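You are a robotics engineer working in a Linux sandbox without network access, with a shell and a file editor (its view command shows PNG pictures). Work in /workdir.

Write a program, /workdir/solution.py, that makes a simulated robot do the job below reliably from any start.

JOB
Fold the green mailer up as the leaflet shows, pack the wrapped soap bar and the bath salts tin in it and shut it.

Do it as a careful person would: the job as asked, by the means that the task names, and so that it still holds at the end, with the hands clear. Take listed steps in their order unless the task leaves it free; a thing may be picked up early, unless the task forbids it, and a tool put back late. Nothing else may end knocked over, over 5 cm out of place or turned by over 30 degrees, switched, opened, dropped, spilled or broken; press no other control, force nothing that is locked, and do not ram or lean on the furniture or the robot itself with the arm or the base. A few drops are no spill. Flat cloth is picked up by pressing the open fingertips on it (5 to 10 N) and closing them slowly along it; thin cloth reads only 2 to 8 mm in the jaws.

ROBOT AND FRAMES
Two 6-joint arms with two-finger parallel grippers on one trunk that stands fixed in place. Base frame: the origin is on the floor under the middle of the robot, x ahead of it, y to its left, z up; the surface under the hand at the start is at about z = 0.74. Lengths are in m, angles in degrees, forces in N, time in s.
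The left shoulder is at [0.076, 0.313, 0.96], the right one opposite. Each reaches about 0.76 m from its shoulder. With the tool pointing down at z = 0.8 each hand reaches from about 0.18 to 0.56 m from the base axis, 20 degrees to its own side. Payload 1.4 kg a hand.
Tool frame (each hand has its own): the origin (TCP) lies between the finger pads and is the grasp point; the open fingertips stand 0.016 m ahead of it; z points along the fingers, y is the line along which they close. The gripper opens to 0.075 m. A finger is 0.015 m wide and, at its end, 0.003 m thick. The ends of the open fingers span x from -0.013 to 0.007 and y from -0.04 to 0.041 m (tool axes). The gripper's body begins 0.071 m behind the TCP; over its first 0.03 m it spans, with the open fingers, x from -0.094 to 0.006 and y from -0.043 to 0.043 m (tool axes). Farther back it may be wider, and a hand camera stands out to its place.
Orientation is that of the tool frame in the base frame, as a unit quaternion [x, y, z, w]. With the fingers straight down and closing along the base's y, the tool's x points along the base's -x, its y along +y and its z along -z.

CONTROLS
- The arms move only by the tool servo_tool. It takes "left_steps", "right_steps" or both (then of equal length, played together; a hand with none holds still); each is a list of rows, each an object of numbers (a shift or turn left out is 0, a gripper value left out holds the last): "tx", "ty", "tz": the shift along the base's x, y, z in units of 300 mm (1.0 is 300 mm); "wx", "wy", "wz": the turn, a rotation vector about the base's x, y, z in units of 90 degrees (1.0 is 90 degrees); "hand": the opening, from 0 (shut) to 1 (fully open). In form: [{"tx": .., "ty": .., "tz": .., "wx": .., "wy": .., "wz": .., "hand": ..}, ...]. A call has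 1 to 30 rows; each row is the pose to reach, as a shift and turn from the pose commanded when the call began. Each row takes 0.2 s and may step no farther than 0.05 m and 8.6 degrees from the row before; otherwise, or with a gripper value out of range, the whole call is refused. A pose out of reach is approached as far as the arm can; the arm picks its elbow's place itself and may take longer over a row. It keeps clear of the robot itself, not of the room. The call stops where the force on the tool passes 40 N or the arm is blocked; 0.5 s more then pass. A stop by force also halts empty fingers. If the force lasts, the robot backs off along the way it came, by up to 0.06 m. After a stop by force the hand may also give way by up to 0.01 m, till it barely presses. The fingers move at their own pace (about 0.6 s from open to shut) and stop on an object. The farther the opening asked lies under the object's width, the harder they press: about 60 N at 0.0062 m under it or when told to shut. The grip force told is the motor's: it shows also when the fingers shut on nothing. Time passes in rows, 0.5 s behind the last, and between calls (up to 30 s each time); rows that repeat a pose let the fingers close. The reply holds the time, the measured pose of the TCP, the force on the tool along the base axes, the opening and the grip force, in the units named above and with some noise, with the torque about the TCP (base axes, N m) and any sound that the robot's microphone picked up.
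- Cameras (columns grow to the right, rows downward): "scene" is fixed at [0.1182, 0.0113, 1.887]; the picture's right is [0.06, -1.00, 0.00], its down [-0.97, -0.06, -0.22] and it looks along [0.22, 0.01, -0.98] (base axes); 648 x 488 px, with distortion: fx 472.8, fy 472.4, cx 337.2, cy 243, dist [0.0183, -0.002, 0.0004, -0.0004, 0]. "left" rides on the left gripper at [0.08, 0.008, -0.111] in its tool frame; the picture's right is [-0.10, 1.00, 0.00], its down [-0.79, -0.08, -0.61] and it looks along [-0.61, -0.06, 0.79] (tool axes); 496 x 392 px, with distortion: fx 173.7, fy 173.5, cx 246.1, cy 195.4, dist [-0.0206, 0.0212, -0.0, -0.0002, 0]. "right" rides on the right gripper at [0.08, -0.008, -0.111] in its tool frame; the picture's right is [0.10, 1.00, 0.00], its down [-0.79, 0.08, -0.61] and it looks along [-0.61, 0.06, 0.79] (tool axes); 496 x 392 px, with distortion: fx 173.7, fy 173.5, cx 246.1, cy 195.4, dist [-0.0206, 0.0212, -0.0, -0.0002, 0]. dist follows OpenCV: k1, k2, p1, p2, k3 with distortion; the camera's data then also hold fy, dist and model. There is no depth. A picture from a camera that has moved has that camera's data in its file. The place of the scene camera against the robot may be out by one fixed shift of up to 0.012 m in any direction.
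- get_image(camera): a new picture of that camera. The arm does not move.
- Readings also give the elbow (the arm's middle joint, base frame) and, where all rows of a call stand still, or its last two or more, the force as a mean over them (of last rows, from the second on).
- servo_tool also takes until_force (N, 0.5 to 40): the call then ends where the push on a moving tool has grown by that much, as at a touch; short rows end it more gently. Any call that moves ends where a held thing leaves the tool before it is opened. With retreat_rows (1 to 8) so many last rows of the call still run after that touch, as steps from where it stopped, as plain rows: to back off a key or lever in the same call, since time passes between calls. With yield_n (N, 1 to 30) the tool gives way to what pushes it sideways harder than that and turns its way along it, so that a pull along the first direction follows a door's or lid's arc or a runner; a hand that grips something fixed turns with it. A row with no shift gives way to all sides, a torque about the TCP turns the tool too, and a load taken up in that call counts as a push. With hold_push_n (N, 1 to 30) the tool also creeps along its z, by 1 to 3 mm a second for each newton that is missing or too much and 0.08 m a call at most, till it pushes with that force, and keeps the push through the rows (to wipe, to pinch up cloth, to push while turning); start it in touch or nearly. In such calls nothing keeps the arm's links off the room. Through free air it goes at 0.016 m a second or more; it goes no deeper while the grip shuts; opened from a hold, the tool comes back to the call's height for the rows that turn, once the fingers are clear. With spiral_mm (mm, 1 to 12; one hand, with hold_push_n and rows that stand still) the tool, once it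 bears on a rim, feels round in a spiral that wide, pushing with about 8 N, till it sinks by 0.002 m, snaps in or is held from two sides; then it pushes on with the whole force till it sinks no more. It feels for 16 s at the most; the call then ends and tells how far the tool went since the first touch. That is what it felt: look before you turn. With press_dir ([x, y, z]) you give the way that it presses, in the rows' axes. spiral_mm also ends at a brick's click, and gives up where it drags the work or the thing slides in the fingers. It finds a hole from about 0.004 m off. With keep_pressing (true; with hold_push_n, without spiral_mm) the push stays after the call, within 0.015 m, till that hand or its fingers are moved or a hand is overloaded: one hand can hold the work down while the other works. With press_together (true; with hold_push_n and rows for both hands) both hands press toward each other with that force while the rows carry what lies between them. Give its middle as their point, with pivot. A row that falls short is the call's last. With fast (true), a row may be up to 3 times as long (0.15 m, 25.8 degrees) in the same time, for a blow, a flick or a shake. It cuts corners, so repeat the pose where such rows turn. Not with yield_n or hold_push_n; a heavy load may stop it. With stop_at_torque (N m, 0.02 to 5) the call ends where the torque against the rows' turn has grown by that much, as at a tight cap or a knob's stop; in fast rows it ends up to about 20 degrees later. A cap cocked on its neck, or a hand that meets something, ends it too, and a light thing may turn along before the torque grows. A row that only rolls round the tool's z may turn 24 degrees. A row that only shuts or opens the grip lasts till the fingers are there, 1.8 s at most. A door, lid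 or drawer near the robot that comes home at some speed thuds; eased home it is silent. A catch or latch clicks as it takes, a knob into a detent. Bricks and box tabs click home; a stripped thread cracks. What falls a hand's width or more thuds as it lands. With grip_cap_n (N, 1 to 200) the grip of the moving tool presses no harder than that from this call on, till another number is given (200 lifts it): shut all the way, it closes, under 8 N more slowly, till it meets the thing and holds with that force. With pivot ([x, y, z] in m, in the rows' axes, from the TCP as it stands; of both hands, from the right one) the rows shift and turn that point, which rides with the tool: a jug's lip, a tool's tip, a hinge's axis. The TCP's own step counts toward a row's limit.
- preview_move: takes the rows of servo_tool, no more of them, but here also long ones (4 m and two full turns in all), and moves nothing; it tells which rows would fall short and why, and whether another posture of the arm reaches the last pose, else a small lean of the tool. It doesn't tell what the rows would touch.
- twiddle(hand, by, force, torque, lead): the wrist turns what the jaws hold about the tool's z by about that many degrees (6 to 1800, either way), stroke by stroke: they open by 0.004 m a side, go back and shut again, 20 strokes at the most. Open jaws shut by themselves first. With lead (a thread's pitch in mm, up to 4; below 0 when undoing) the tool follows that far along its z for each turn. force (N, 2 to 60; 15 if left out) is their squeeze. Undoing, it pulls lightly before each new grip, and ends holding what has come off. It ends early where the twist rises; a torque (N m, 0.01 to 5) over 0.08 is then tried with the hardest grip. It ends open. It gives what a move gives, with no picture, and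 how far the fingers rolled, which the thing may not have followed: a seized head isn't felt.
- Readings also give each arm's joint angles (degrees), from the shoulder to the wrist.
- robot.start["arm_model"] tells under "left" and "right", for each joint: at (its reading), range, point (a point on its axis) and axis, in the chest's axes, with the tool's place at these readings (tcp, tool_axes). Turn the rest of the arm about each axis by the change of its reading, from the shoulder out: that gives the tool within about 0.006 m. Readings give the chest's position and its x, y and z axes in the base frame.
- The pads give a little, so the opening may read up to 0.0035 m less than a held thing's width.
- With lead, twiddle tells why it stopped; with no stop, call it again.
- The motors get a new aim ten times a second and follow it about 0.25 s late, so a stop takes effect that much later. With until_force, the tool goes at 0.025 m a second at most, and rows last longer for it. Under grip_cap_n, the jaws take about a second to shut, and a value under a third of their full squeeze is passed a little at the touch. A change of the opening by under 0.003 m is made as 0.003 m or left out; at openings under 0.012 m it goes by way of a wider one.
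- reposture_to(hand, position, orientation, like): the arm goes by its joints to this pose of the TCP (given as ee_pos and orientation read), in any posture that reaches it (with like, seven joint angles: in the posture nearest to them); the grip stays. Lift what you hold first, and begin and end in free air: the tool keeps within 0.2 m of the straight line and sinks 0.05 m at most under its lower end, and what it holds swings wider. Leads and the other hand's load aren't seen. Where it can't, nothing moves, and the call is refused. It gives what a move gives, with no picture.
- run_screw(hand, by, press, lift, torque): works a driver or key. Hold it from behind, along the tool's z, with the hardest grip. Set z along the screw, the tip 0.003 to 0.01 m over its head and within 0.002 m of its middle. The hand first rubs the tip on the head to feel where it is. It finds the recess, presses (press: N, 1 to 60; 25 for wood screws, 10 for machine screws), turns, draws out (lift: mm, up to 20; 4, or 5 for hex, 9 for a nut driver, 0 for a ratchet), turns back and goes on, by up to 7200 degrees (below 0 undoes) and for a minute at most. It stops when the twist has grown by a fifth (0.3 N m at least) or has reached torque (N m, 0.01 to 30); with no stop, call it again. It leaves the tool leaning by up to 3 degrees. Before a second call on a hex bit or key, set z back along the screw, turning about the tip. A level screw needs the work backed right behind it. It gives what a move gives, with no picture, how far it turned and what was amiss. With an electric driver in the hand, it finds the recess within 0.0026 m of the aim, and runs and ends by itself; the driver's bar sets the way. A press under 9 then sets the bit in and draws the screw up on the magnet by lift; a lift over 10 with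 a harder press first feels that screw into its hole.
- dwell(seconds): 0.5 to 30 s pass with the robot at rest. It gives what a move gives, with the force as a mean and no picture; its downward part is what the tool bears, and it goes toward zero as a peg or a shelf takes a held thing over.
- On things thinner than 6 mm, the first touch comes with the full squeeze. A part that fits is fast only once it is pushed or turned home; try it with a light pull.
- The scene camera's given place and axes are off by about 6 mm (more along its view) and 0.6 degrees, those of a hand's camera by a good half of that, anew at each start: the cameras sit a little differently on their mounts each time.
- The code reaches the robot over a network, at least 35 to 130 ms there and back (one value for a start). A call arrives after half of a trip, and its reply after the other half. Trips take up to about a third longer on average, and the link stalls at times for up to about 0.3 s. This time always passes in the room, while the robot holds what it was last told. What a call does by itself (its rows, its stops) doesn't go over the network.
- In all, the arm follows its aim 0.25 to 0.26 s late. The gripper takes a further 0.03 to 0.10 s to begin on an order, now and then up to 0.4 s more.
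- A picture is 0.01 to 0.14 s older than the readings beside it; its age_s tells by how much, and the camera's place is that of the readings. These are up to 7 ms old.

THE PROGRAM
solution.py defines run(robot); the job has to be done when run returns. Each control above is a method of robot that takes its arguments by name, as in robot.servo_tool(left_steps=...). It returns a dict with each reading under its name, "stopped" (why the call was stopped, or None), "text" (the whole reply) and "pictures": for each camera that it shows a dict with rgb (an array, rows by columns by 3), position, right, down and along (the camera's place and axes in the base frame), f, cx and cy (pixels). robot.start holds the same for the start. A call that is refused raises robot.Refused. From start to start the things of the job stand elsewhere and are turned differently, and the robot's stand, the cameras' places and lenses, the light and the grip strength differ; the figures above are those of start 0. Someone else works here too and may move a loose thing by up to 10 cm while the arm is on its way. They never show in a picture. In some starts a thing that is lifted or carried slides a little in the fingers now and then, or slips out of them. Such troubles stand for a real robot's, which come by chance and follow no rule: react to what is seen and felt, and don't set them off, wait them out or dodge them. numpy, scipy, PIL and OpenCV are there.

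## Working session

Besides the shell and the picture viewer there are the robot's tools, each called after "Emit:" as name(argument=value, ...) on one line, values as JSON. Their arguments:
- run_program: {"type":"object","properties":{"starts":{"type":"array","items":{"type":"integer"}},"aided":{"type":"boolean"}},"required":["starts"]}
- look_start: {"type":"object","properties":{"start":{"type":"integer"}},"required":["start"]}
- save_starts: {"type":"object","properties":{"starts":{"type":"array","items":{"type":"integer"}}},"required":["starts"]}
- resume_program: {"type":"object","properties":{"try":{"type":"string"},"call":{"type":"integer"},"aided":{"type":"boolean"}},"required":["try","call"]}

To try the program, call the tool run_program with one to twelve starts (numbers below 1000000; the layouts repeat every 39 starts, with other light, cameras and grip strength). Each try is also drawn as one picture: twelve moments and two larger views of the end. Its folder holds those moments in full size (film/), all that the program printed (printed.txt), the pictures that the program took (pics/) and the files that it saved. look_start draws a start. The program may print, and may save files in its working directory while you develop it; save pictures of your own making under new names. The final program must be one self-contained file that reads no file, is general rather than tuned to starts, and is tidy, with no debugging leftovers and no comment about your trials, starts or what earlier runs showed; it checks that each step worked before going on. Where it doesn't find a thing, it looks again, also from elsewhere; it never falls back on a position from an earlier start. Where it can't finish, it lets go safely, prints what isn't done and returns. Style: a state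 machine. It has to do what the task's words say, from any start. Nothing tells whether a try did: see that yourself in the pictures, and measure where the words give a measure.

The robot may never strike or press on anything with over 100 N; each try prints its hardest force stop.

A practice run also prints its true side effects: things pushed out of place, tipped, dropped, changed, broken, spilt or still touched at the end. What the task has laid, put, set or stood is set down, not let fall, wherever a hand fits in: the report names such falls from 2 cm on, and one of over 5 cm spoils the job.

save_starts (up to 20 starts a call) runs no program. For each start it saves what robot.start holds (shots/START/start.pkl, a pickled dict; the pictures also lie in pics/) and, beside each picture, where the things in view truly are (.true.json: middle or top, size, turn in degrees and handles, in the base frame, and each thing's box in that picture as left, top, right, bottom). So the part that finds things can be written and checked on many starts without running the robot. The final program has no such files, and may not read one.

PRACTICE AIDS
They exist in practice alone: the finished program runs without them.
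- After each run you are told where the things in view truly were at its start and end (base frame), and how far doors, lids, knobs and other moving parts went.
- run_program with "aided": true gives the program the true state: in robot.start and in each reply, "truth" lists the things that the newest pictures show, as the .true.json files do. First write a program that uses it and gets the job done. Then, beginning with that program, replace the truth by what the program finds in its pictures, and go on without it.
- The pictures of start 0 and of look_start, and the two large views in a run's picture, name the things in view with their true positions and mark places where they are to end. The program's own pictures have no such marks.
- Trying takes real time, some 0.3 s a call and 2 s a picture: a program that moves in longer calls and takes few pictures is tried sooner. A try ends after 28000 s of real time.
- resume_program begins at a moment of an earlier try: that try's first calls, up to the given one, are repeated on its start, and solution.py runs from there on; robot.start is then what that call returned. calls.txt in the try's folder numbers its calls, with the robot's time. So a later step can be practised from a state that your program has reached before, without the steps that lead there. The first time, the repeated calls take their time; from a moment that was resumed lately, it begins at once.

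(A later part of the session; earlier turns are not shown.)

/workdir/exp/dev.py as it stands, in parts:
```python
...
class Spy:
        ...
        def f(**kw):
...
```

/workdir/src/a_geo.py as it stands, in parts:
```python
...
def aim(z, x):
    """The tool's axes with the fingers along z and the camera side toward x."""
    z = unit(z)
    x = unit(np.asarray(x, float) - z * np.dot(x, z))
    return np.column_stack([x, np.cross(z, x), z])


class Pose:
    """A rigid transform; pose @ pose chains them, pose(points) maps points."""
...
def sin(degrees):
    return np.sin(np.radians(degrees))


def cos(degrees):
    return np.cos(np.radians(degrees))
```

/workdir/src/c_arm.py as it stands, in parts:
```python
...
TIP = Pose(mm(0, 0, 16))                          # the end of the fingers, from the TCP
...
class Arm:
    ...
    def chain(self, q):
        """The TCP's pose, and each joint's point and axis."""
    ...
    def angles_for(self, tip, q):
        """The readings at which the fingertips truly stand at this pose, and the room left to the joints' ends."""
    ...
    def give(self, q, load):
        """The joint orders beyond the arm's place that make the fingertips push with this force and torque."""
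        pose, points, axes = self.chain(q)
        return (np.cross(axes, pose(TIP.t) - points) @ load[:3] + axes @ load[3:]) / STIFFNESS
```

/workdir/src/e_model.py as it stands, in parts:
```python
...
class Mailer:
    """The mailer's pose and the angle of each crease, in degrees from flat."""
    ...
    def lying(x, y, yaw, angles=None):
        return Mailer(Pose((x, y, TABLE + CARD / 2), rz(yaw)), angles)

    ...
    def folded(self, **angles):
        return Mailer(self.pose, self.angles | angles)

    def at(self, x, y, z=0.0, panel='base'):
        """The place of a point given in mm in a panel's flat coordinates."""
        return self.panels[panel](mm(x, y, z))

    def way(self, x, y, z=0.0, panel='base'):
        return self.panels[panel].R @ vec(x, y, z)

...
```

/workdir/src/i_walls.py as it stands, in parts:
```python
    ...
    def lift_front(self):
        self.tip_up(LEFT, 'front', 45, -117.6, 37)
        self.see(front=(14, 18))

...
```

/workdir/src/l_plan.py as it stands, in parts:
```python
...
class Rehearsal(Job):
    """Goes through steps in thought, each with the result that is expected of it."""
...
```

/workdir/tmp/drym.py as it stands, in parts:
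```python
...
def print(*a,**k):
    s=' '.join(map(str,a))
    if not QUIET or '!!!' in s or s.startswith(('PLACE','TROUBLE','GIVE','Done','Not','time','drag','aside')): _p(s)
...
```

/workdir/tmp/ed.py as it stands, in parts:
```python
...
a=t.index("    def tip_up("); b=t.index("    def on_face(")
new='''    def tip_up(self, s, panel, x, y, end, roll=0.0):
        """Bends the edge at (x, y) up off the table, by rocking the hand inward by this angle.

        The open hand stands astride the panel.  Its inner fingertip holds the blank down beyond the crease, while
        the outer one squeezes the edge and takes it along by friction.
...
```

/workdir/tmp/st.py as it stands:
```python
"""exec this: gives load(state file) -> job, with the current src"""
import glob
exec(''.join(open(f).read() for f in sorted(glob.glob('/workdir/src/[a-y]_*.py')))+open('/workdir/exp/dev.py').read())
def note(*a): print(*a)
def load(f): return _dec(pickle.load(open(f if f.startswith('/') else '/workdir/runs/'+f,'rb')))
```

View /workdir/tmp/m.png

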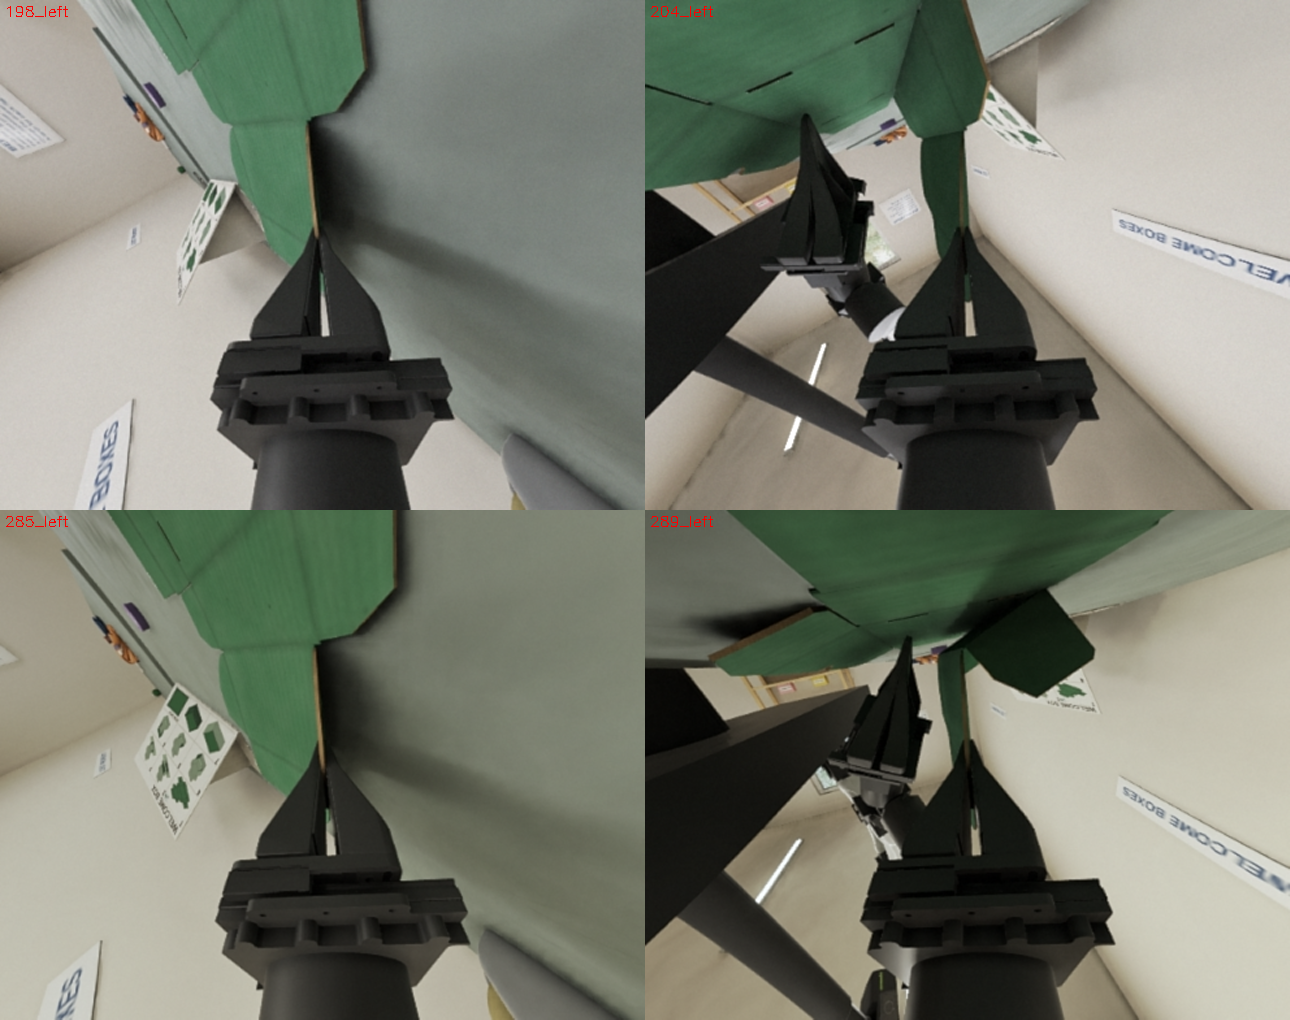

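```bash
cd /workdir && cat > tmp/bk.py <<'EOF'
exec(open('/workdir/tmp/st.py').read())
job=load('120_start12/state_89.pkl'); arm=job.rig.arms['left']
def key(box,back,lid,wing,slant,out=0):
    b=box.folded(back=back,lid=lid,wingL=wing)
    R=aim(b.way(cos(slant),sin(slant),0,'wingL'),b.way(0,-1,0,'wingL'))
    return Pose(b.at(-99,180,0,'wingL')-R[:,2]*out/1000,R)
def room(p):
    q,r=arm.angles_for(p,arm.rest); 
    m=np.degrees(np.minimum(q-arm.range[:,0],arm.range[:,1]-q)); return f'{r:4.0f}/{m.argmin()}'
for place in ((0.332,0.025,-86),(0.332,0.1,-82),(0.38,0.0,-86),(0.38,0.075,-86),(0.38,0.15,-70)):
  box=Mailer.lying(*place); print(place)
  for slant in (-14,0,14):
    print('  ',slant,'start lid 0/10/22:',*[room(key(box,0,l,36,slant)) for l in (0,10,22)],'| lid0 back 20/40/60/85:',*[room(key(box,b,0,w,slant)) for b,w in ((20,36),(40,30),(60,24),(85,20))],'| 120,140,162',*[room(key(box,b,l,w,slant)) for b,l,w in ((120,-30,15),(140,-50,13),(162,-70,10))])
EOF
OMP_NUM_THREADS=1 python3 -u tmp/bk.py
```

```text
(0.332, 0.025, -86)
   -14 start lid 0/10/22:  -90/3   17/3   26/4 | lid0 back 20/40/60/85:   26/4   30/4   26/4   24/2 | 120,140,162   15/2   13/2   11/2
   0 start lid 0/10/22:   25/4   31/4   34/4 | lid0 back 20/40/60/85:   34/4   29/4   24/4  -11/3 | 120,140,162  -28/3  -90/3  -90/3
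   14 start lid 0/10/22:   36/4   37/4   38/4 | lid0 back 20/40/60/85:   38/4   23/3  -15/3  -90/3 | 120,140,162  -90/3  -90/3  -90/3
(0.332, 0.1, -82)
   -14 start lid 0/10/22:  -90/3   18/3   27/4 | lid0 back 20/40/60/85:   26/4   28/4   21/4   16/4 | 120,140,162   11/4   10/4    9/4
   0 start lid 0/10/22:   25/4   31/4   31/4 | lid0 back 20/40/60/85:   31/4   23/4   15/4   -7/3 | 120,140,162  -90/3  -90/3  -90/3
   14 start lid 0/10/22:   33/4   32/4   32/4 | lid0 back 20/40/60/85:   32/4   24/4  -18/3  -90/3 | 120,140,162  -90/3  -90/3  -90/3
(0.38, 0.0, -86)
   -14 start lid 0/10/22:  -90/3  -90/2   17/4 | lid0 back 20/40/60/85:   15/4   31/4   29/4   29/4 | 120,140,162   26/4   24/2   22/4
   0 start lid 0/10/22:   15/4   23/4   30/4 | lid0 back 20/40/60/85:   30/4   31/4   27/4   -2/3 | 120,140,162  -16/3  -21/3  -29/3
   14 start lid 0/10/22:   29/4   34/4   38/4 | lid0 back 20/40/60/85:   38/4   29/3   -5/3  -90/3 | 120,140,162  -90/3  -90/3  -90/3
(0.38, 0.075, -86)
   -14 start lid 0/10/22:  -90/3  -90/3   14/3 | lid0 back 20/40/60/85:   12/3   28/4   22/4   18/4 | 120,140,162   14/4   12/4   10/4
   0 start lid 0/10/22:   10/3   20/4   29/4 | lid0 back 20/40/60/85:   28/4   24/4   17/4    2/3 | 120,140,162  -15/3  -21/3  -90/3
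   14 start lid 0/10/22:   28/4   33/4   33/4 | lid0 back 20/40/60/85:   33/4   26/4   -5/3  -90/3 | 120,140,162  -90/3  -90/3  -90/3
(0.38, 0.15, -70)
   -14 start lid 0/10/22:  -90/3   16/3   26/4 | lid0 back 20/40/60/85:   25/4   28/4   23/4   19/4 | 120,140,162   14/4   12/4   10/4
   0 start lid 0/10/22:   24/4   30/4   31/4 | lid0 back 20/40/60/85:   31/4   24/4   17/4   -9/3 | 120,140,162  -29/3  -90/3  -90/3
   14 start lid 0/10/22:   33/4   33/4   34/4 | lid0 back 20/40/60/85:   34/4   26/4  -16/3  -90/3 | 120,140,162  -90/3  -90/3  -90/3
```

```bash
cd /workdir && grep -h "TEXT" runs/121_start*/log.txt | cut -c1-250 | sort | uniq -c | sort -rn | head -20; ls runs/121_start4/state* | head -3; cat > tmp/bd.py <<'EOF'
exec(open('/workdir/tmp/st.py').read())
import glob
fs=sorted(glob.glob('/workdir/runs/121_start4/state_*.pkl'),key=lambda f:int(f.split('_')[-1][:-4]))
job=load(fs[1]); a=Rehearsal(job); a.lift_front(); arm=job.rig.arms['left']
for k in a.rig.noted['left']:
    q,r=arm.angles_for(k.pose,arm.rest); qo=q+arm.give(q,k.load); p,P,A=arm.chain(qo)
    print(k.pose.t,round(r),np.round(np.degrees(q)),'order',np.round(np.degrees(qo)),p(TIP.t),'z',np.round(p.R[:,2],2),'wrist',P[3],P[4])
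EOF
python3 tmp/bd.py
```

```text
      1    TEXT 85 left hand out of reach, approached as far as the arm can: row 7 (row 7: the arm would meet the robot's body; short by 0.014 m and 3.0 degrees)
      1    TEXT 249 the right forearm leant on something, up to 4 N
      1    TEXT 246 left hand out of reach, approached as far as the arm can: row 7 (row 7: the arm would meet the robot's body; short by 0.02 m and 4.0 degrees)
      1    TEXT 230 the right forearm leant on something, up to 5 N
      1    TEXT 223 left hand out of reach, approached as far as the arm can: row 7 (row 7: the arm would meet the robot's body; short by 0.015 m and 3.0 degrees)
      1    TEXT 213 the right forearm leant on something, up to 5 N
      1    TEXT 209 right hand out of reach, approached as far as the arm can: row 1 (row 1: the arm can't take that pose from this posture; short by 0.037 m and 7.0 degrees)
      1    TEXT 203 right hand out of reach, approached as far as the arm can: row 7 (row 7: the arm can't take that pose from this posture; short by 0.017 m and 0.0 degrees)
      1    TEXT 200 left hand out of reach, approached as far as the arm can: row 7 (row 7: the arm would meet the robot's body; short by 0.013 m and 3.0 degrees)
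      1    TEXT 179 stopped in row 2 (right hand): the force on the tool passed its limit at 40 N (the readings are from after the stop); the commanded pose is now the measured one
      1    TEXT 177 left hand out of reach, approached as far as the arm can: row 7 (row 7: the arm would meet the robot's body; short by 0.019 m and 4.0 degrees)
      1    TEXT 154 left hand out of reach, approached as far as the arm can: row 7 (row 7: the arm would meet the robot's body; short by 0.014 m and 3.0 degrees)
      1    TEXT 131 left hand out of reach, approached as far as the arm can: row 7 (row 7: the arm would meet the robot's body; short by 0.013 m and 3.0 degrees)
      1    TEXT 116 left hand out of reach, approached as far as the arm can: row 7 (row 7: the arm would meet the robot's body; short by 0.009 m and 2.0 degrees)
      1    TEXT 108 left hand out of reach, approached as far as the arm can: row 7 (row 7: the arm would meet the robot's body; short by 0.02 m and 4.0 degrees)
runs/121_start4/state_103.pkl
runs/121_start4/state_126.pkl
runs/121_start4/state_149.pkl
[0.2382 0.1243 0.7949] 23 [ 49.  15. 129.  34.  89. -29.] order [ 49.  15. 129.  34.  89. -29.] [0.2385 0.1202 0.7944] z [ 0.01 -0.03 -1.  ] wrist [0.2432 0.0855 1.0521] [0.2706 0.0535 0.9796]
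[0.2382 0.1243 0.7499] 18 [ 49.  23. 132.  23.  89. -29.] order [ 49.  23. 132.  23.  89. -29.] [0.2381 0.1207 0.7492] z [ 0.01 -0.03 -1.  ] wrist [0.2431 0.0857 1.0069] [0.2704 0.0537 0.9343]
[0.2382 0.1243 0.7409] 18 [ 49.  25. 132.  21.  89. -29.] order [ 49.  25. 132.  21.  89. -29.] [0.238  0.1209 0.7402] z [ 0.01 -0.03 -1.  ] wrist [0.2431 0.0857 0.9978] [0.2703 0.0538 0.9252]
[0.2382 0.1243 0.7399] 18 [ 49.  25. 132.  21.  89. -29.] order [ 49.  27. 133.  20.  88. -29.] [0.2313 0.1229 0.7304] z [-0.01 -0.03 -1.  ] wrist [0.2418 0.0872 0.9879] [0.2683 0.0561 0.9147]
[0.2382 0.1243 0.7399] 18 [ 49.  25. 132.  21.  89. -29.] order [ 49.  28. 134.  19.  85. -29.] [0.2159 0.1264 0.7209] z [-0.08 -0.04 -1.  ] wrist [0.2398 0.0895 0.9775] [0.2646 0.0605 0.9027]
[0.2422 0.1251 0.7423] 28 [ 47.  26. 129.  25.  86. -32.] order [ 47.  29. 131.  23.  83. -32.] [0.2243 0.1252 0.7269] z [-0.12 -0.06 -0.99] wrist [0.2583 0.0897 0.9826] [0.2831 0.0634 0.9069]
[0.2423 0.1251 0.7446] 34 [ 45.  27. 127.  28.  83. -34.] order [ 45.  30. 128.  26.  80. -34.] [0.2292 0.1238 0.7289] z [-0.17 -0.07 -0.98] wrist [0.2728 0.0898 0.9835] [0.297  0.0659 0.9068]
[0.2427 0.1251 0.7468] 41 [ 43.  29. 124.  32.  80. -36.] order [ 43.  32. 125.  29.  78. -37.] [0.2346 0.1224 0.7305] z [-0.21 -0.09 -0.97] wrist [0.2877 0.09   0.9833] [0.3112 0.0683 0.9058]
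[0.2432 0.1252 0.7491] 44 [ 41.  31. 121.  36.  77. -38.] order [ 41.  33. 122.  32.  76. -39.] [0.2404 0.1211 0.7314] z [-0.26 -0.1  -0.96] wrist [0.303  0.0901 0.9822] [0.3253 0.0708 0.9037]
[0.2438 0.1253 0.7512] 43 [ 39.  33. 118.  40.  74. -41.] order [ 39.  35. 119.  35.  74. -42.] [0.2466 0.1199 0.7317] z [-0.3  -0.12 -0.95] wrist [0.3186 0.0902 0.9801] [0.3395 0.0733 0.9006]
[0.2446 0.1255 0.7533] 42 [ 37.  35. 114.  44.  72. -43.] order [ 37.  38. 115.  38.  72. -44.] [0.2529 0.1188 0.7314] z [-0.34 -0.13 -0.93] wrist [0.3344 0.0904 0.9768] [0.3535 0.0759 0.8965]
[0.2456 0.1257 0.7554] 39 [ 36.  38. 111.  49.  69. -46.] order [ 36.  40. 112.  41.  70. -47.] [0.2593 0.118  0.7304] z [-0.38 -0.14 -0.91] wrist [0.3503 0.0907 0.9725] [0.3673 0.0784 0.8913]
[0.2467 0.1259 0.7574] 35 [ 34.  40. 107.  53.  67. -48.] order [ 34.  43. 108.  45.  69. -50.] [0.2655 0.1173 0.7288] z [-0.42 -0.16 -0.9 ] wrist [0.3661 0.091  0.967 ] [0.3807 0.0811 0.885 ]
[0.2479 0.1261 0.7592] 30 [ 33.  43. 103.  58.  65. -50.] order [ 33.  46. 104.  48.  67. -53.] [0.2715 0.1168 0.7266] z [-0.46 -0.17 -0.87] wrist [0.3818 0.0914 0.9604] [0.3937 0.0837 0.8777]
[0.2493 0.1263 0.761 ] 26 [ 32.  46.  99.  62.  63. -53.] order [ 32.  49. 100.  52.  66. -55.] [0.2772 0.1165 0.7238] z [-0.5  -0.18 -0.85] wrist [0.3973 0.0918 0.9527] [0.4061 0.0864 0.8694]
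[0.2401 0.1247 0.7981] 38 [ 39.  26. 115.  50.  73. -41.] order [ 39.  26. 115.  50.  73. -41.] [0.2411 0.1204 0.7991] z [-0.33 -0.11 -0.94] wrist [0.3207 0.0878 1.0447] [0.3397 0.0724 0.9645]
[0.2382 0.1243 0.8312] 44 [ 48.  11. 124.  44.  88. -30.] order [ 48.  11. 124.  44.  88. -30.] [0.2388 0.1199 0.8311] z [-0.02 -0.04 -1.  ] wrist [0.2503 0.0857 1.0888] [0.2775 0.0551 1.0156]
[0.2699 0.2773 0.851 ] 39 [ -9.  -4. 136.  41.  70.  -7.] order [ -9.  -4. 136.  41.  70.  -7.] [0.2758 0.2748 0.8542] z [ 0.17 -0.33 -0.93] wrist [0.2799 0.3343 1.1045] [0.3276 0.3418 1.0359]
```

```bash
cd /workdir && grep -l "leant" runs/121_start*/log.txt; DROP="earFL|earBL|earFR|earBR|front" W=200 ./rl runs/121_start2 "STEP fold the back" 200 | grep -v "down left\|down right\|dragged\|trimmed" | head -24; grep -B4 leant runs/121_start{8,12,15}/log.txt | cut -c1-200 | head -20
```

```text
runs/121_start12/log.txt
runs/121_start15/log.txt

STEP fold the back wall up 1
[173] SEE 0.88 [0.379 0.006] -87.1 off [1.9 1.2 -0.3] err [1.2 0.1 -0.1] wingL=22
[175] . astride 0.385,0.005,-89.0 wingL=18 | [-110.5 177.8 10.9] err [-2.2 14.5 -3.1] F [-9.2, 4.2, 2.3] w 0.032
[177] . gripped 0.385,0.004,-93.0 back=4 lid=9 wingL=37 | [-98.2 177. 36.] err [5. 2.5 3.8] F [11.7, 0.9, -1.7] w 0.0013
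 TEXT 179 stopped in row 2 (right hand): the force on the tool passed its limit at 40 N (the readings are from after the stop)
TROUBLE a move was stopped: stopped in row 2 (right hand): the force on the tool passed its limit at 40 N (the readings are from after the stop)
[191] SEE 0.59 [0.382 -0.004] -99.0 off [3.1 -10. -11.9] err [2.1 2. -0.1] lid=0(+15) wingL=23
PLACE [0.38 0. 0.741] -86 0 0 room 14 here -90 gap 0.039
 TEXT 203 right hand out of reach, approached as far as the arm can: row 7 (row 7: the arm can't take that pose from this posture; short by 0.017 m and 0.0 degrees)
TROUBLE a move was stopped: out of reach
 TEXT 209 right hand out of reach, approached as far as the arm can: row 1 (row 1: the arm can't take that pose from this posture; short by 0.037 m and 7.0 degrees)
[213] SEE 0.52 [0.363 -0.002] -92.9 off [-19.4 1.6 6.1] err [1.8 -1. 0.1] back=0(-57) lid=0(+16) wingL=23(+1)
PLACE [0.38 0. 0.741] -86 0 0 room 14 here -90 gap 0.027
[229] SEE 0.65 [0.375 0.001] -87.9 off [-4.7 1.4 -1.9] err [1.5 0.4 0.1] wingL=23(+1)
[233] SEE 0.62 [0.375 0.001] -87.9 off [0.1 0. 0.] err [1.6 0.4 0.1] wingL=22(+0)
STEP fold the back wall up 2
[237] SEE 0.48 [0.375 0.] -88.1 off [-0.7 -1.3 -0.1] err [0.9 0.2 -0.1] back=0(-56) wingL=21(-1)
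[239] . astride 0.382,0.0,-89.0 back=56 lid=-16 wingL=22 | [-97.2 180.3 13.3] err [1.1 1.4 -0.7] F [1.5, 0.7, 2.6] w 0.032
[241] . gripped 0.382,0.0,-89.0 back=56 lid=-16 wingL=22 | [-95.3 171. 29.4] err [-0.8 -0.6 -2.7] F [10.8, -0.2, -2.4] w 0.0
[245] . back over 0.382,0.0,-89.0 back=137 lid=-17 wingL=22 | [-101.9 -13.9 83.8] err [-11.1 2.8 -12.8] F [-1.3, -0.9, -4.3] w 0.0
[254] SEE 0.68 [0.375 0.001] -87.9 off [0.4 0.5 0.1] err [1.4 -0.3 0.] back*=107(-29) lid*=-1(+16) wingL*=29(+7)
PLACE [0.38 0. 0.741] -86 8 8 room 14 here 14 gap 0.008
STEP fold the front wall up 1
runs/121_start12/log.txt-[246]   . astride M [0.383, 0.016, 0.741] yaw -87.0 tilt 0 front=15 back=41 lid=-1 wingL=27
runs/121_start12/log.txt-   [246]  left tip [0.5487 0.1216 0.7528] box [-100.7  177.4   11.8] err [-2.   4.8 -2.1] [0.2 0.6 0.4] F [5.5, 1.9, -2.7] w 0.0319
runs/121_start12/log.txt-[248]   . gripped M [0.383, 0.016, 0.741] yaw -87.0 tilt 0 front=15 back=41 lid=-1 wingL=27
runs/121_start12/log.txt-   [248]  left tip [0.5426 0.1178 0.7685] box [-97.2 171.2  27.5] err [-0.8  1.3 -4.7] [-0.1  0.4  0.2] F [9.4, 1.3, -1.8] w 0.0
runs/121_start12/log.txt:   TEXT 249 the right forearm leant on something, up to 4 N
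--
runs/121_start15/log.txt-[210]   . astride M [0.38, 0.02, 0.741] yaw -87.0 tilt 0 front=16 back=39 lid=-1 wingL=22
runs/121_start15/log.txt-   [210]  left tip [0.5463 0.1193 0.7509] box [-96.5 178.1   9.9] err [-1.1  0.6 -4. ] [-0.2  0.3  0.2] F [8.5, 1.2, -2.6] w 0.032
runs/121_start15/log.txt-[212]   . gripped M [0.38, 0.02, 0.741] yaw -87.0 tilt 0 front=16 back=39 lid=-1 wingL=22
runs/121_start15/log.txt-   [212]  left tip [0.5401 0.1195 0.7701] box [-96.9 172.   29.1] err [ 0.1  1.1 -3. ] [-0.2  0.3  0.2] F [8.8, 1.1, -2.0] w 0.0
runs/121_start15/log.txt:   TEXT 213 the right forearm leant on something, up to 5 N
--
runs/121_start15/log.txt-[227]   . astride M [0.38, 0.02, 0.741] yaw -87.0 tilt 0 front=16 back=55 lid=1 wingL=33
runs/121_start15/log.txt-   [227]  left tip [0.5485 0.1209 0.7506] box [-98.7 179.2   9.6] err [-0.1  2.9 -4.4] [0.3 0.3 0.5] F [2.9, 0.8, 1.3] w 0.032
runs/121_start15/log.txt-[229]   . gripped M [0.38, 0.02, 0.741] yaw -87.0 tilt 0 front=16 back=55 lid=1 wingL=33
runs/121_start15/log.txt-   [229]  left tip [0.5411 0.1197 0.7698] box [-97.8 171.8  28.8] err [-0.2  1.9 -3.4] [0.1 0.4 0.3] F [8.0, 1.0, -3.1] w 0.0
runs/121_start15/log.txt:   TEXT 230 the right forearm leant on something, up to 5 N
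```

```bash
cd /workdir && DROP="earFL|earBL|wingL|lid" W=190 ./rl runs/121_start0 "STEP fold the front" 75 | grep -v "down left\|down right\|dragged\|trimmed" | sed -E 's/SEE (0...) \[[^]]*\] [-0-9.]* off \[[^]]*\]/SEE \1/'
```

```text
STEP fold the front wall up 1
[230] SEE 0.90 err [1.8 1.1 -0.3] front=18(+0) back=82(+2) earBR=-23(-1)
[233] . 60 0.369,0.009,-85.0 front=61 back=80 earBR=-22 | [-42.3 -88.8 44.9] err [-0.2 2.3 -0.5] F [-1.4, -0.9, 0.2] w 0.0
[235] . pressed front 150 0.369,0.009,-85.0 front=147 back=80 earFR=-17 earBR=-22 | [-65.7 -17.8 29.6] err [-2.7 3.5 0.] F [-7.3, 2.7, 9.4] w 0.0
[243] SEE 0.88 err [2.6 1.1 -0.6] front*=87(-2) back=82(+2) earFR*=-11(+0) earBR=-22(+0)
STEP fold the left ears in 1
[248] SEE 0.88 err [2.2 0.9 0.2] front=86(-2) back=82(+2) earFR=-10(+1) earBR=-24(-2)
[253] . pressed earBL 156 0.368,0.008,-86.0 front=88 back=80 earFR=-12 earBR=-22 | [-53.9 40.2 30.4] err [5.8 -1.8 4.2] F [2.0, -0.1, -3.0] w 0.0
[261] SEE 0.88 err [2.2 1.1 0.4] front=87(-2) back*=81(+1) earFR=-11(+1) earBR=-24(-1)
STEP fold the left ears in 1
[266] . pressed earFL 156 0.368,0.008,-86.0 front=75 back=80 earFR=-12 earBR=-22 | [-60.6 -40.4 21.1] err [-7.2 -2.3 -0.3] F [-4.0, 0.7, 1.9] w 0.0
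[274] SEE 0.86 err [2.7 0.8 0.5] front*=75(-0) back=81(+2) earFR=-14(-2) earBR=-24(-2)
STEP fold the right ears in 1
[279] SEE 0.87 err [2.5 2.1 -0.1] front=74(-1) back=82(+3) earFR=-11(+1) earBR=-23
[284] . pressed earBR 156 0.368,0.008,-86.0 front=75 back=67 earFR=-12 earBR=144 | [53.1 41.1 31.9] err [6. 3.3 5.8] F [2.0, 2.1, -4.4] w 0.0
[292] SEE 0.88 err [2.7 1.4 0.1] front=74(-0) back*=70(+3) earFR=-11(+0) earBR*=84(+0)
STEP fold the right ears in 1
[298] . pressed earFR 156 0.368,0.008,-86.0 front=73 back=67 earFR=156 earBR=84 | [60.1 -47.1 25.8] err [-10.7 2.3 -0.5] F [-3.5, -1.5, 2.0] w 0.0
[306] SEE 0.94 err [2.5 0.8 0.2] front*=74(+1) back=69(+2) earFR*=89(-1) earBR=84(-0)
STEP stand the front wall upright 1
[311] . touch up 0.368,0.008,-85.0 front=92 back=67 earFR=90 earBR=84 | [45.1 -57. 49.7] err [-6.4 0.5 -2.2] F [-7.3, -2.2, 3.7] w 0.0
[318] SEE 0.94 err [2.4 0.8 -0.6] front*=88(-1) back=69(+2) earFR=90(+1) earBR=84(+0)
STEP stand the back wall upright 1
[323] . touch up 0.365,0.006,-88.0 front=89 back=89 earFR=90 earBR=84 | [77. 57.3 27.9] err [-8.2 0.4 -2.8] F [-1.6, -1.5, 1.6] w 0.0
[330] SEE 0.92 err [2.3 1.3 0.3] front=88(-1) back*=88(+1) earFR=89(-0) earBR=84(-0)
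STEP lift the right flap 1
[335] SEE 0.93 err [3.2 1.2 0.1] front=87 back=88 earFR=89(-0) earBR=85(+1)
[339] . tipped 0.366,0.003,-87.0 front=89 topR=1 innerR=-0 earFR=89 earBR=94 | [171.4 -36. 9.2] err [0.8 5.8 -9.3] F [-3.3, -2.6, 12.7] w 0.035
[348] SEE 0.93 err [1.7 0.6 0.3] front=87 back=82 topR*=1(-0) innerR*=0(+1) earFR=89(-0) earBR=84(-0)
STEP lift the right flap 2
[352] SEE 0.91 err [2.3 0.7 0.2] front=87 back=83 topR=0(-0) innerR=1(+1) earFR=90(+0) earBR=85(+1)
[356] . tipped 0.365,0.005,-87.0 innerR=37 earFR=90 earBR=87 | [180.8 -37.4 16.6] err [-0.2 -3.7 -1.9] F [-0.9, -3.8, 17.8] w 0.057
[365] SEE 0.94 err [2.2 0.5 -0.1] front=87 back=82 topR*=5(+6) innerR*=6(-5) earFR=89(-0) earBR=84(-0)
STEP roll the right wall in 1
[369] SEE 0.92 err [2.3 0.6 -0.2] front=87(-1) back=82(+1) topR=4(+5) innerR=6(-5) earFR=90(+1) earBR=84(-0)
[372] . outer up 0.366,0.009,-87.0 front=88 back=80 outerR=90 topR=11 innerR=22 earFR=95 earBR=91 | [98.7 -10.8 60.7] err [-4.6 -1.4 -0.6] F [0.9, -4.3, -0.8] w 0.0275
[374] . arc 0.366,0.009,-87.0 front=72 back=68 outerR=71 topR=8 innerR=16 earFR=90 earBR=84 | [147.5 -38.6 23.6] err [-29. -52.3 -32.] F [-3.7, -1.2, 1.7] w 0.0278
[381] SEE 0.82 err [0.7 1.2 0.3] front=84(+12) back=68(-0) outerR*=50(+2) topR*=-20(-28) innerR*=42(+26) earFR=90(+1) earBR=85(+1)
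STEP roll the right wall in 2
[384] . outer up 0.366,0.009,-87.0 front=73 back=68 outerR=96 topR=9 innerR=16 earFR=109 earBR=105 | [93.7 -8.4 60.7] err [-2.5 3.7 -0.5] F [-1.8, -0.6, -2.7] w 0.028
[386] . arc 0.366,0.009,-87.0 front=73 back=68 outerR=71 topR=8 innerR=16 earFR=90 earBR=84 | [147.7 -37.3 24.8] err [-27.4 -52.6 -30.8] F [-2.4, -2.2, 0.4] w 0.028
[393] SEE 0.82 err [0.8 1.2 0.2] front=85(+12) back=68(-0) outerR*=53(+2) topR*=-32(-40) innerR*=54(+39) earFR=90(+0) earBR=86(+2)
STEP roll the right wall in 3
[396] . outer up 0.366,0.009,-87.0 front=73 back=68 outerR=96 topR=8 innerR=16 earFR=110 earBR=106 | [93.9 -10.6 60.5] err [-4.7 3.4 -0.8] F [-0.6, -1.4, -2.7] w 0.028
[398] . arc 0.366,0.009,-87.0 front=72 back=68 outerR=71 topR=8 innerR=16 earFR=90 earBR=84 | [147.7 -38.7 24.2] err [-28.8 -52.6 -31.4] F [-3.5, -3.0, 1.5] w 0.028
[405] SEE 0.83 err [0.7 1. 0.2] front=85(+12) back=67(-1) outerR*=55(+3) topR*=-30(-37) innerR*=52(+36) earFR=90(+1) earBR=86(+2)
STEP roll the right wall in 4
[408] . outer up 0.366,0.009,-87.0 front=73 back=68 outerR=95 topR=8 innerR=16 earFR=107 earBR=103 | [94.9 -9.2 60.3] err [-3.3 2.4 -1.] F [0.4, -1.7, -2.2] w 0.028
[410] . arc 0.366,0.009,-87.0 front=73 back=68 outerR=72 topR=8 innerR=16 earFR=90 earBR=84 | [146.4 -37.9 25.] err [-28. -51.3 -30.6] F [-3.7, -2.4, 1.2] w 0.028
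[417] SEE 0.83 err [0.7 1. 0.3] front=85(+12) back=67(-1) outerR*=56(+3) topR*=-35(-43) innerR*=57(+41) earFR=90(+0) earBR=86(+2)
GIVE UP it did not work in several tries
```

```bash
cd /workdir && ls -d runs/11[0-8]*; grep -l "arc" runs/11[0-8]*/log.txt; cat exp/e88.py | head -30; for r in 114 115; do DROP="earFL|earBL|wingL|lid|front" W=190 ./rl runs/${r}_start12 . 14; done
```

```text
runs/110_start12
runs/111_start12
runs/112_start12
runs/113_start12
runs/114_start12
runs/115_start12
runs/116_start12
runs/117_start12
runs/118_start12
runs/112_start12/log.txt
runs/116_start12/log.txt
def main(job):
    job.roll_side(RIGHT); note('locked',job.locked('topR'))

[461] . over 0.374,0.006,-86.0 back=88 outerR=90 topR=73 innerR=105 | [86.4 -4.6 65.9] err [-0.7 1.6 -0.1] F [0.4, 0.6, 1.7] w 0.0
[463] . pressed 5 0.374,0.006,-86.0 back=88 outerR=90 topR=73 innerR=105 | [86.9 -4.6 64.] err [-0.7 1.1 -0.] F [-4.7, -2.5, 4.3] w 0.0
clicks 0
[465] . pressed 10 0.374,0.006,-86.0 back=88 outerR=90 topR=73 innerR=105 | [86. -5.1 63.5] err [-1.1 1.9 -0.5] F [-2.4, -2.7, 10.6] w 0.0
clicks 0
[467] . pressed 15 0.374,0.006,-86.0 back=88 outerR=90 topR=73 innerR=105 | [86.9 -5.9 62.8] err [-1.9 1.1 -1.2] F [2.7, 2.2, 13.2] w 0.0
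clicks 0
[469] . pressed 20 0.374,0.006,-86.0 back=88 outerR=90 topR=73 innerR=105 | [86.7 -5.9 62.1] err [-2. 1.2 -1.9] F [-2.4, 0.0, 20.1] w 0.0
clicks 0
[471] . pressed 25 0.374,0.006,-86.0 back=88 outerR=90 topR=74 innerR=105 | [87.7 -8.4 60.4] err [-4.4 0.2 -3.6] F [2.5, 1.9, 21.7] w 0.0
clicks 0
[473] . up 0.374,0.006,-87.0 back=88 outerR=90 topR=73 innerR=105 | [87.6 -6.1 91.6] err [1.8 0.5 1.6] F [-0.4, -0.9, -2.1] w 0.0

[462] . pinched 3 0.374,0.006,-87.0 back=88 outerR=90 topR=73 innerR=107 earFR=90 | [88.5 -7.7 15.5] err [0.3 -0.5 -0.5] F [3.1, 1.9, 0.1] w 0.0063
 TEXT 463 heard: click, click
[464] . pressed 8 0.374,0.006,-87.0 back=88 outerR=90 topR=88 innerR=92 earFR=90 | [87.8 -9.5 12.7] err [-1.5 0.1 0.7] F [-1.0, 0.8, 10.9] w 0.0063
clicks 2 6.8
[466] . opened 0.374,0.006,-87.0 back=88 outerR=90 topR=88 innerR=92 earFR=90 | [91.5 -13.5 4.] err [-5.3 -3.7 -8.] F [-0.6, -1.6, 0.5] w 0.0203
[468] . up 0.374,0.006,-87.0 back=88 outerR=90 topR=88 innerR=92 earFR=90 | [89.4 -6.4 88.2] err [1.6 -1.3 -1.8] F [-0.6, -0.2, -2.6] w 0.0243
```

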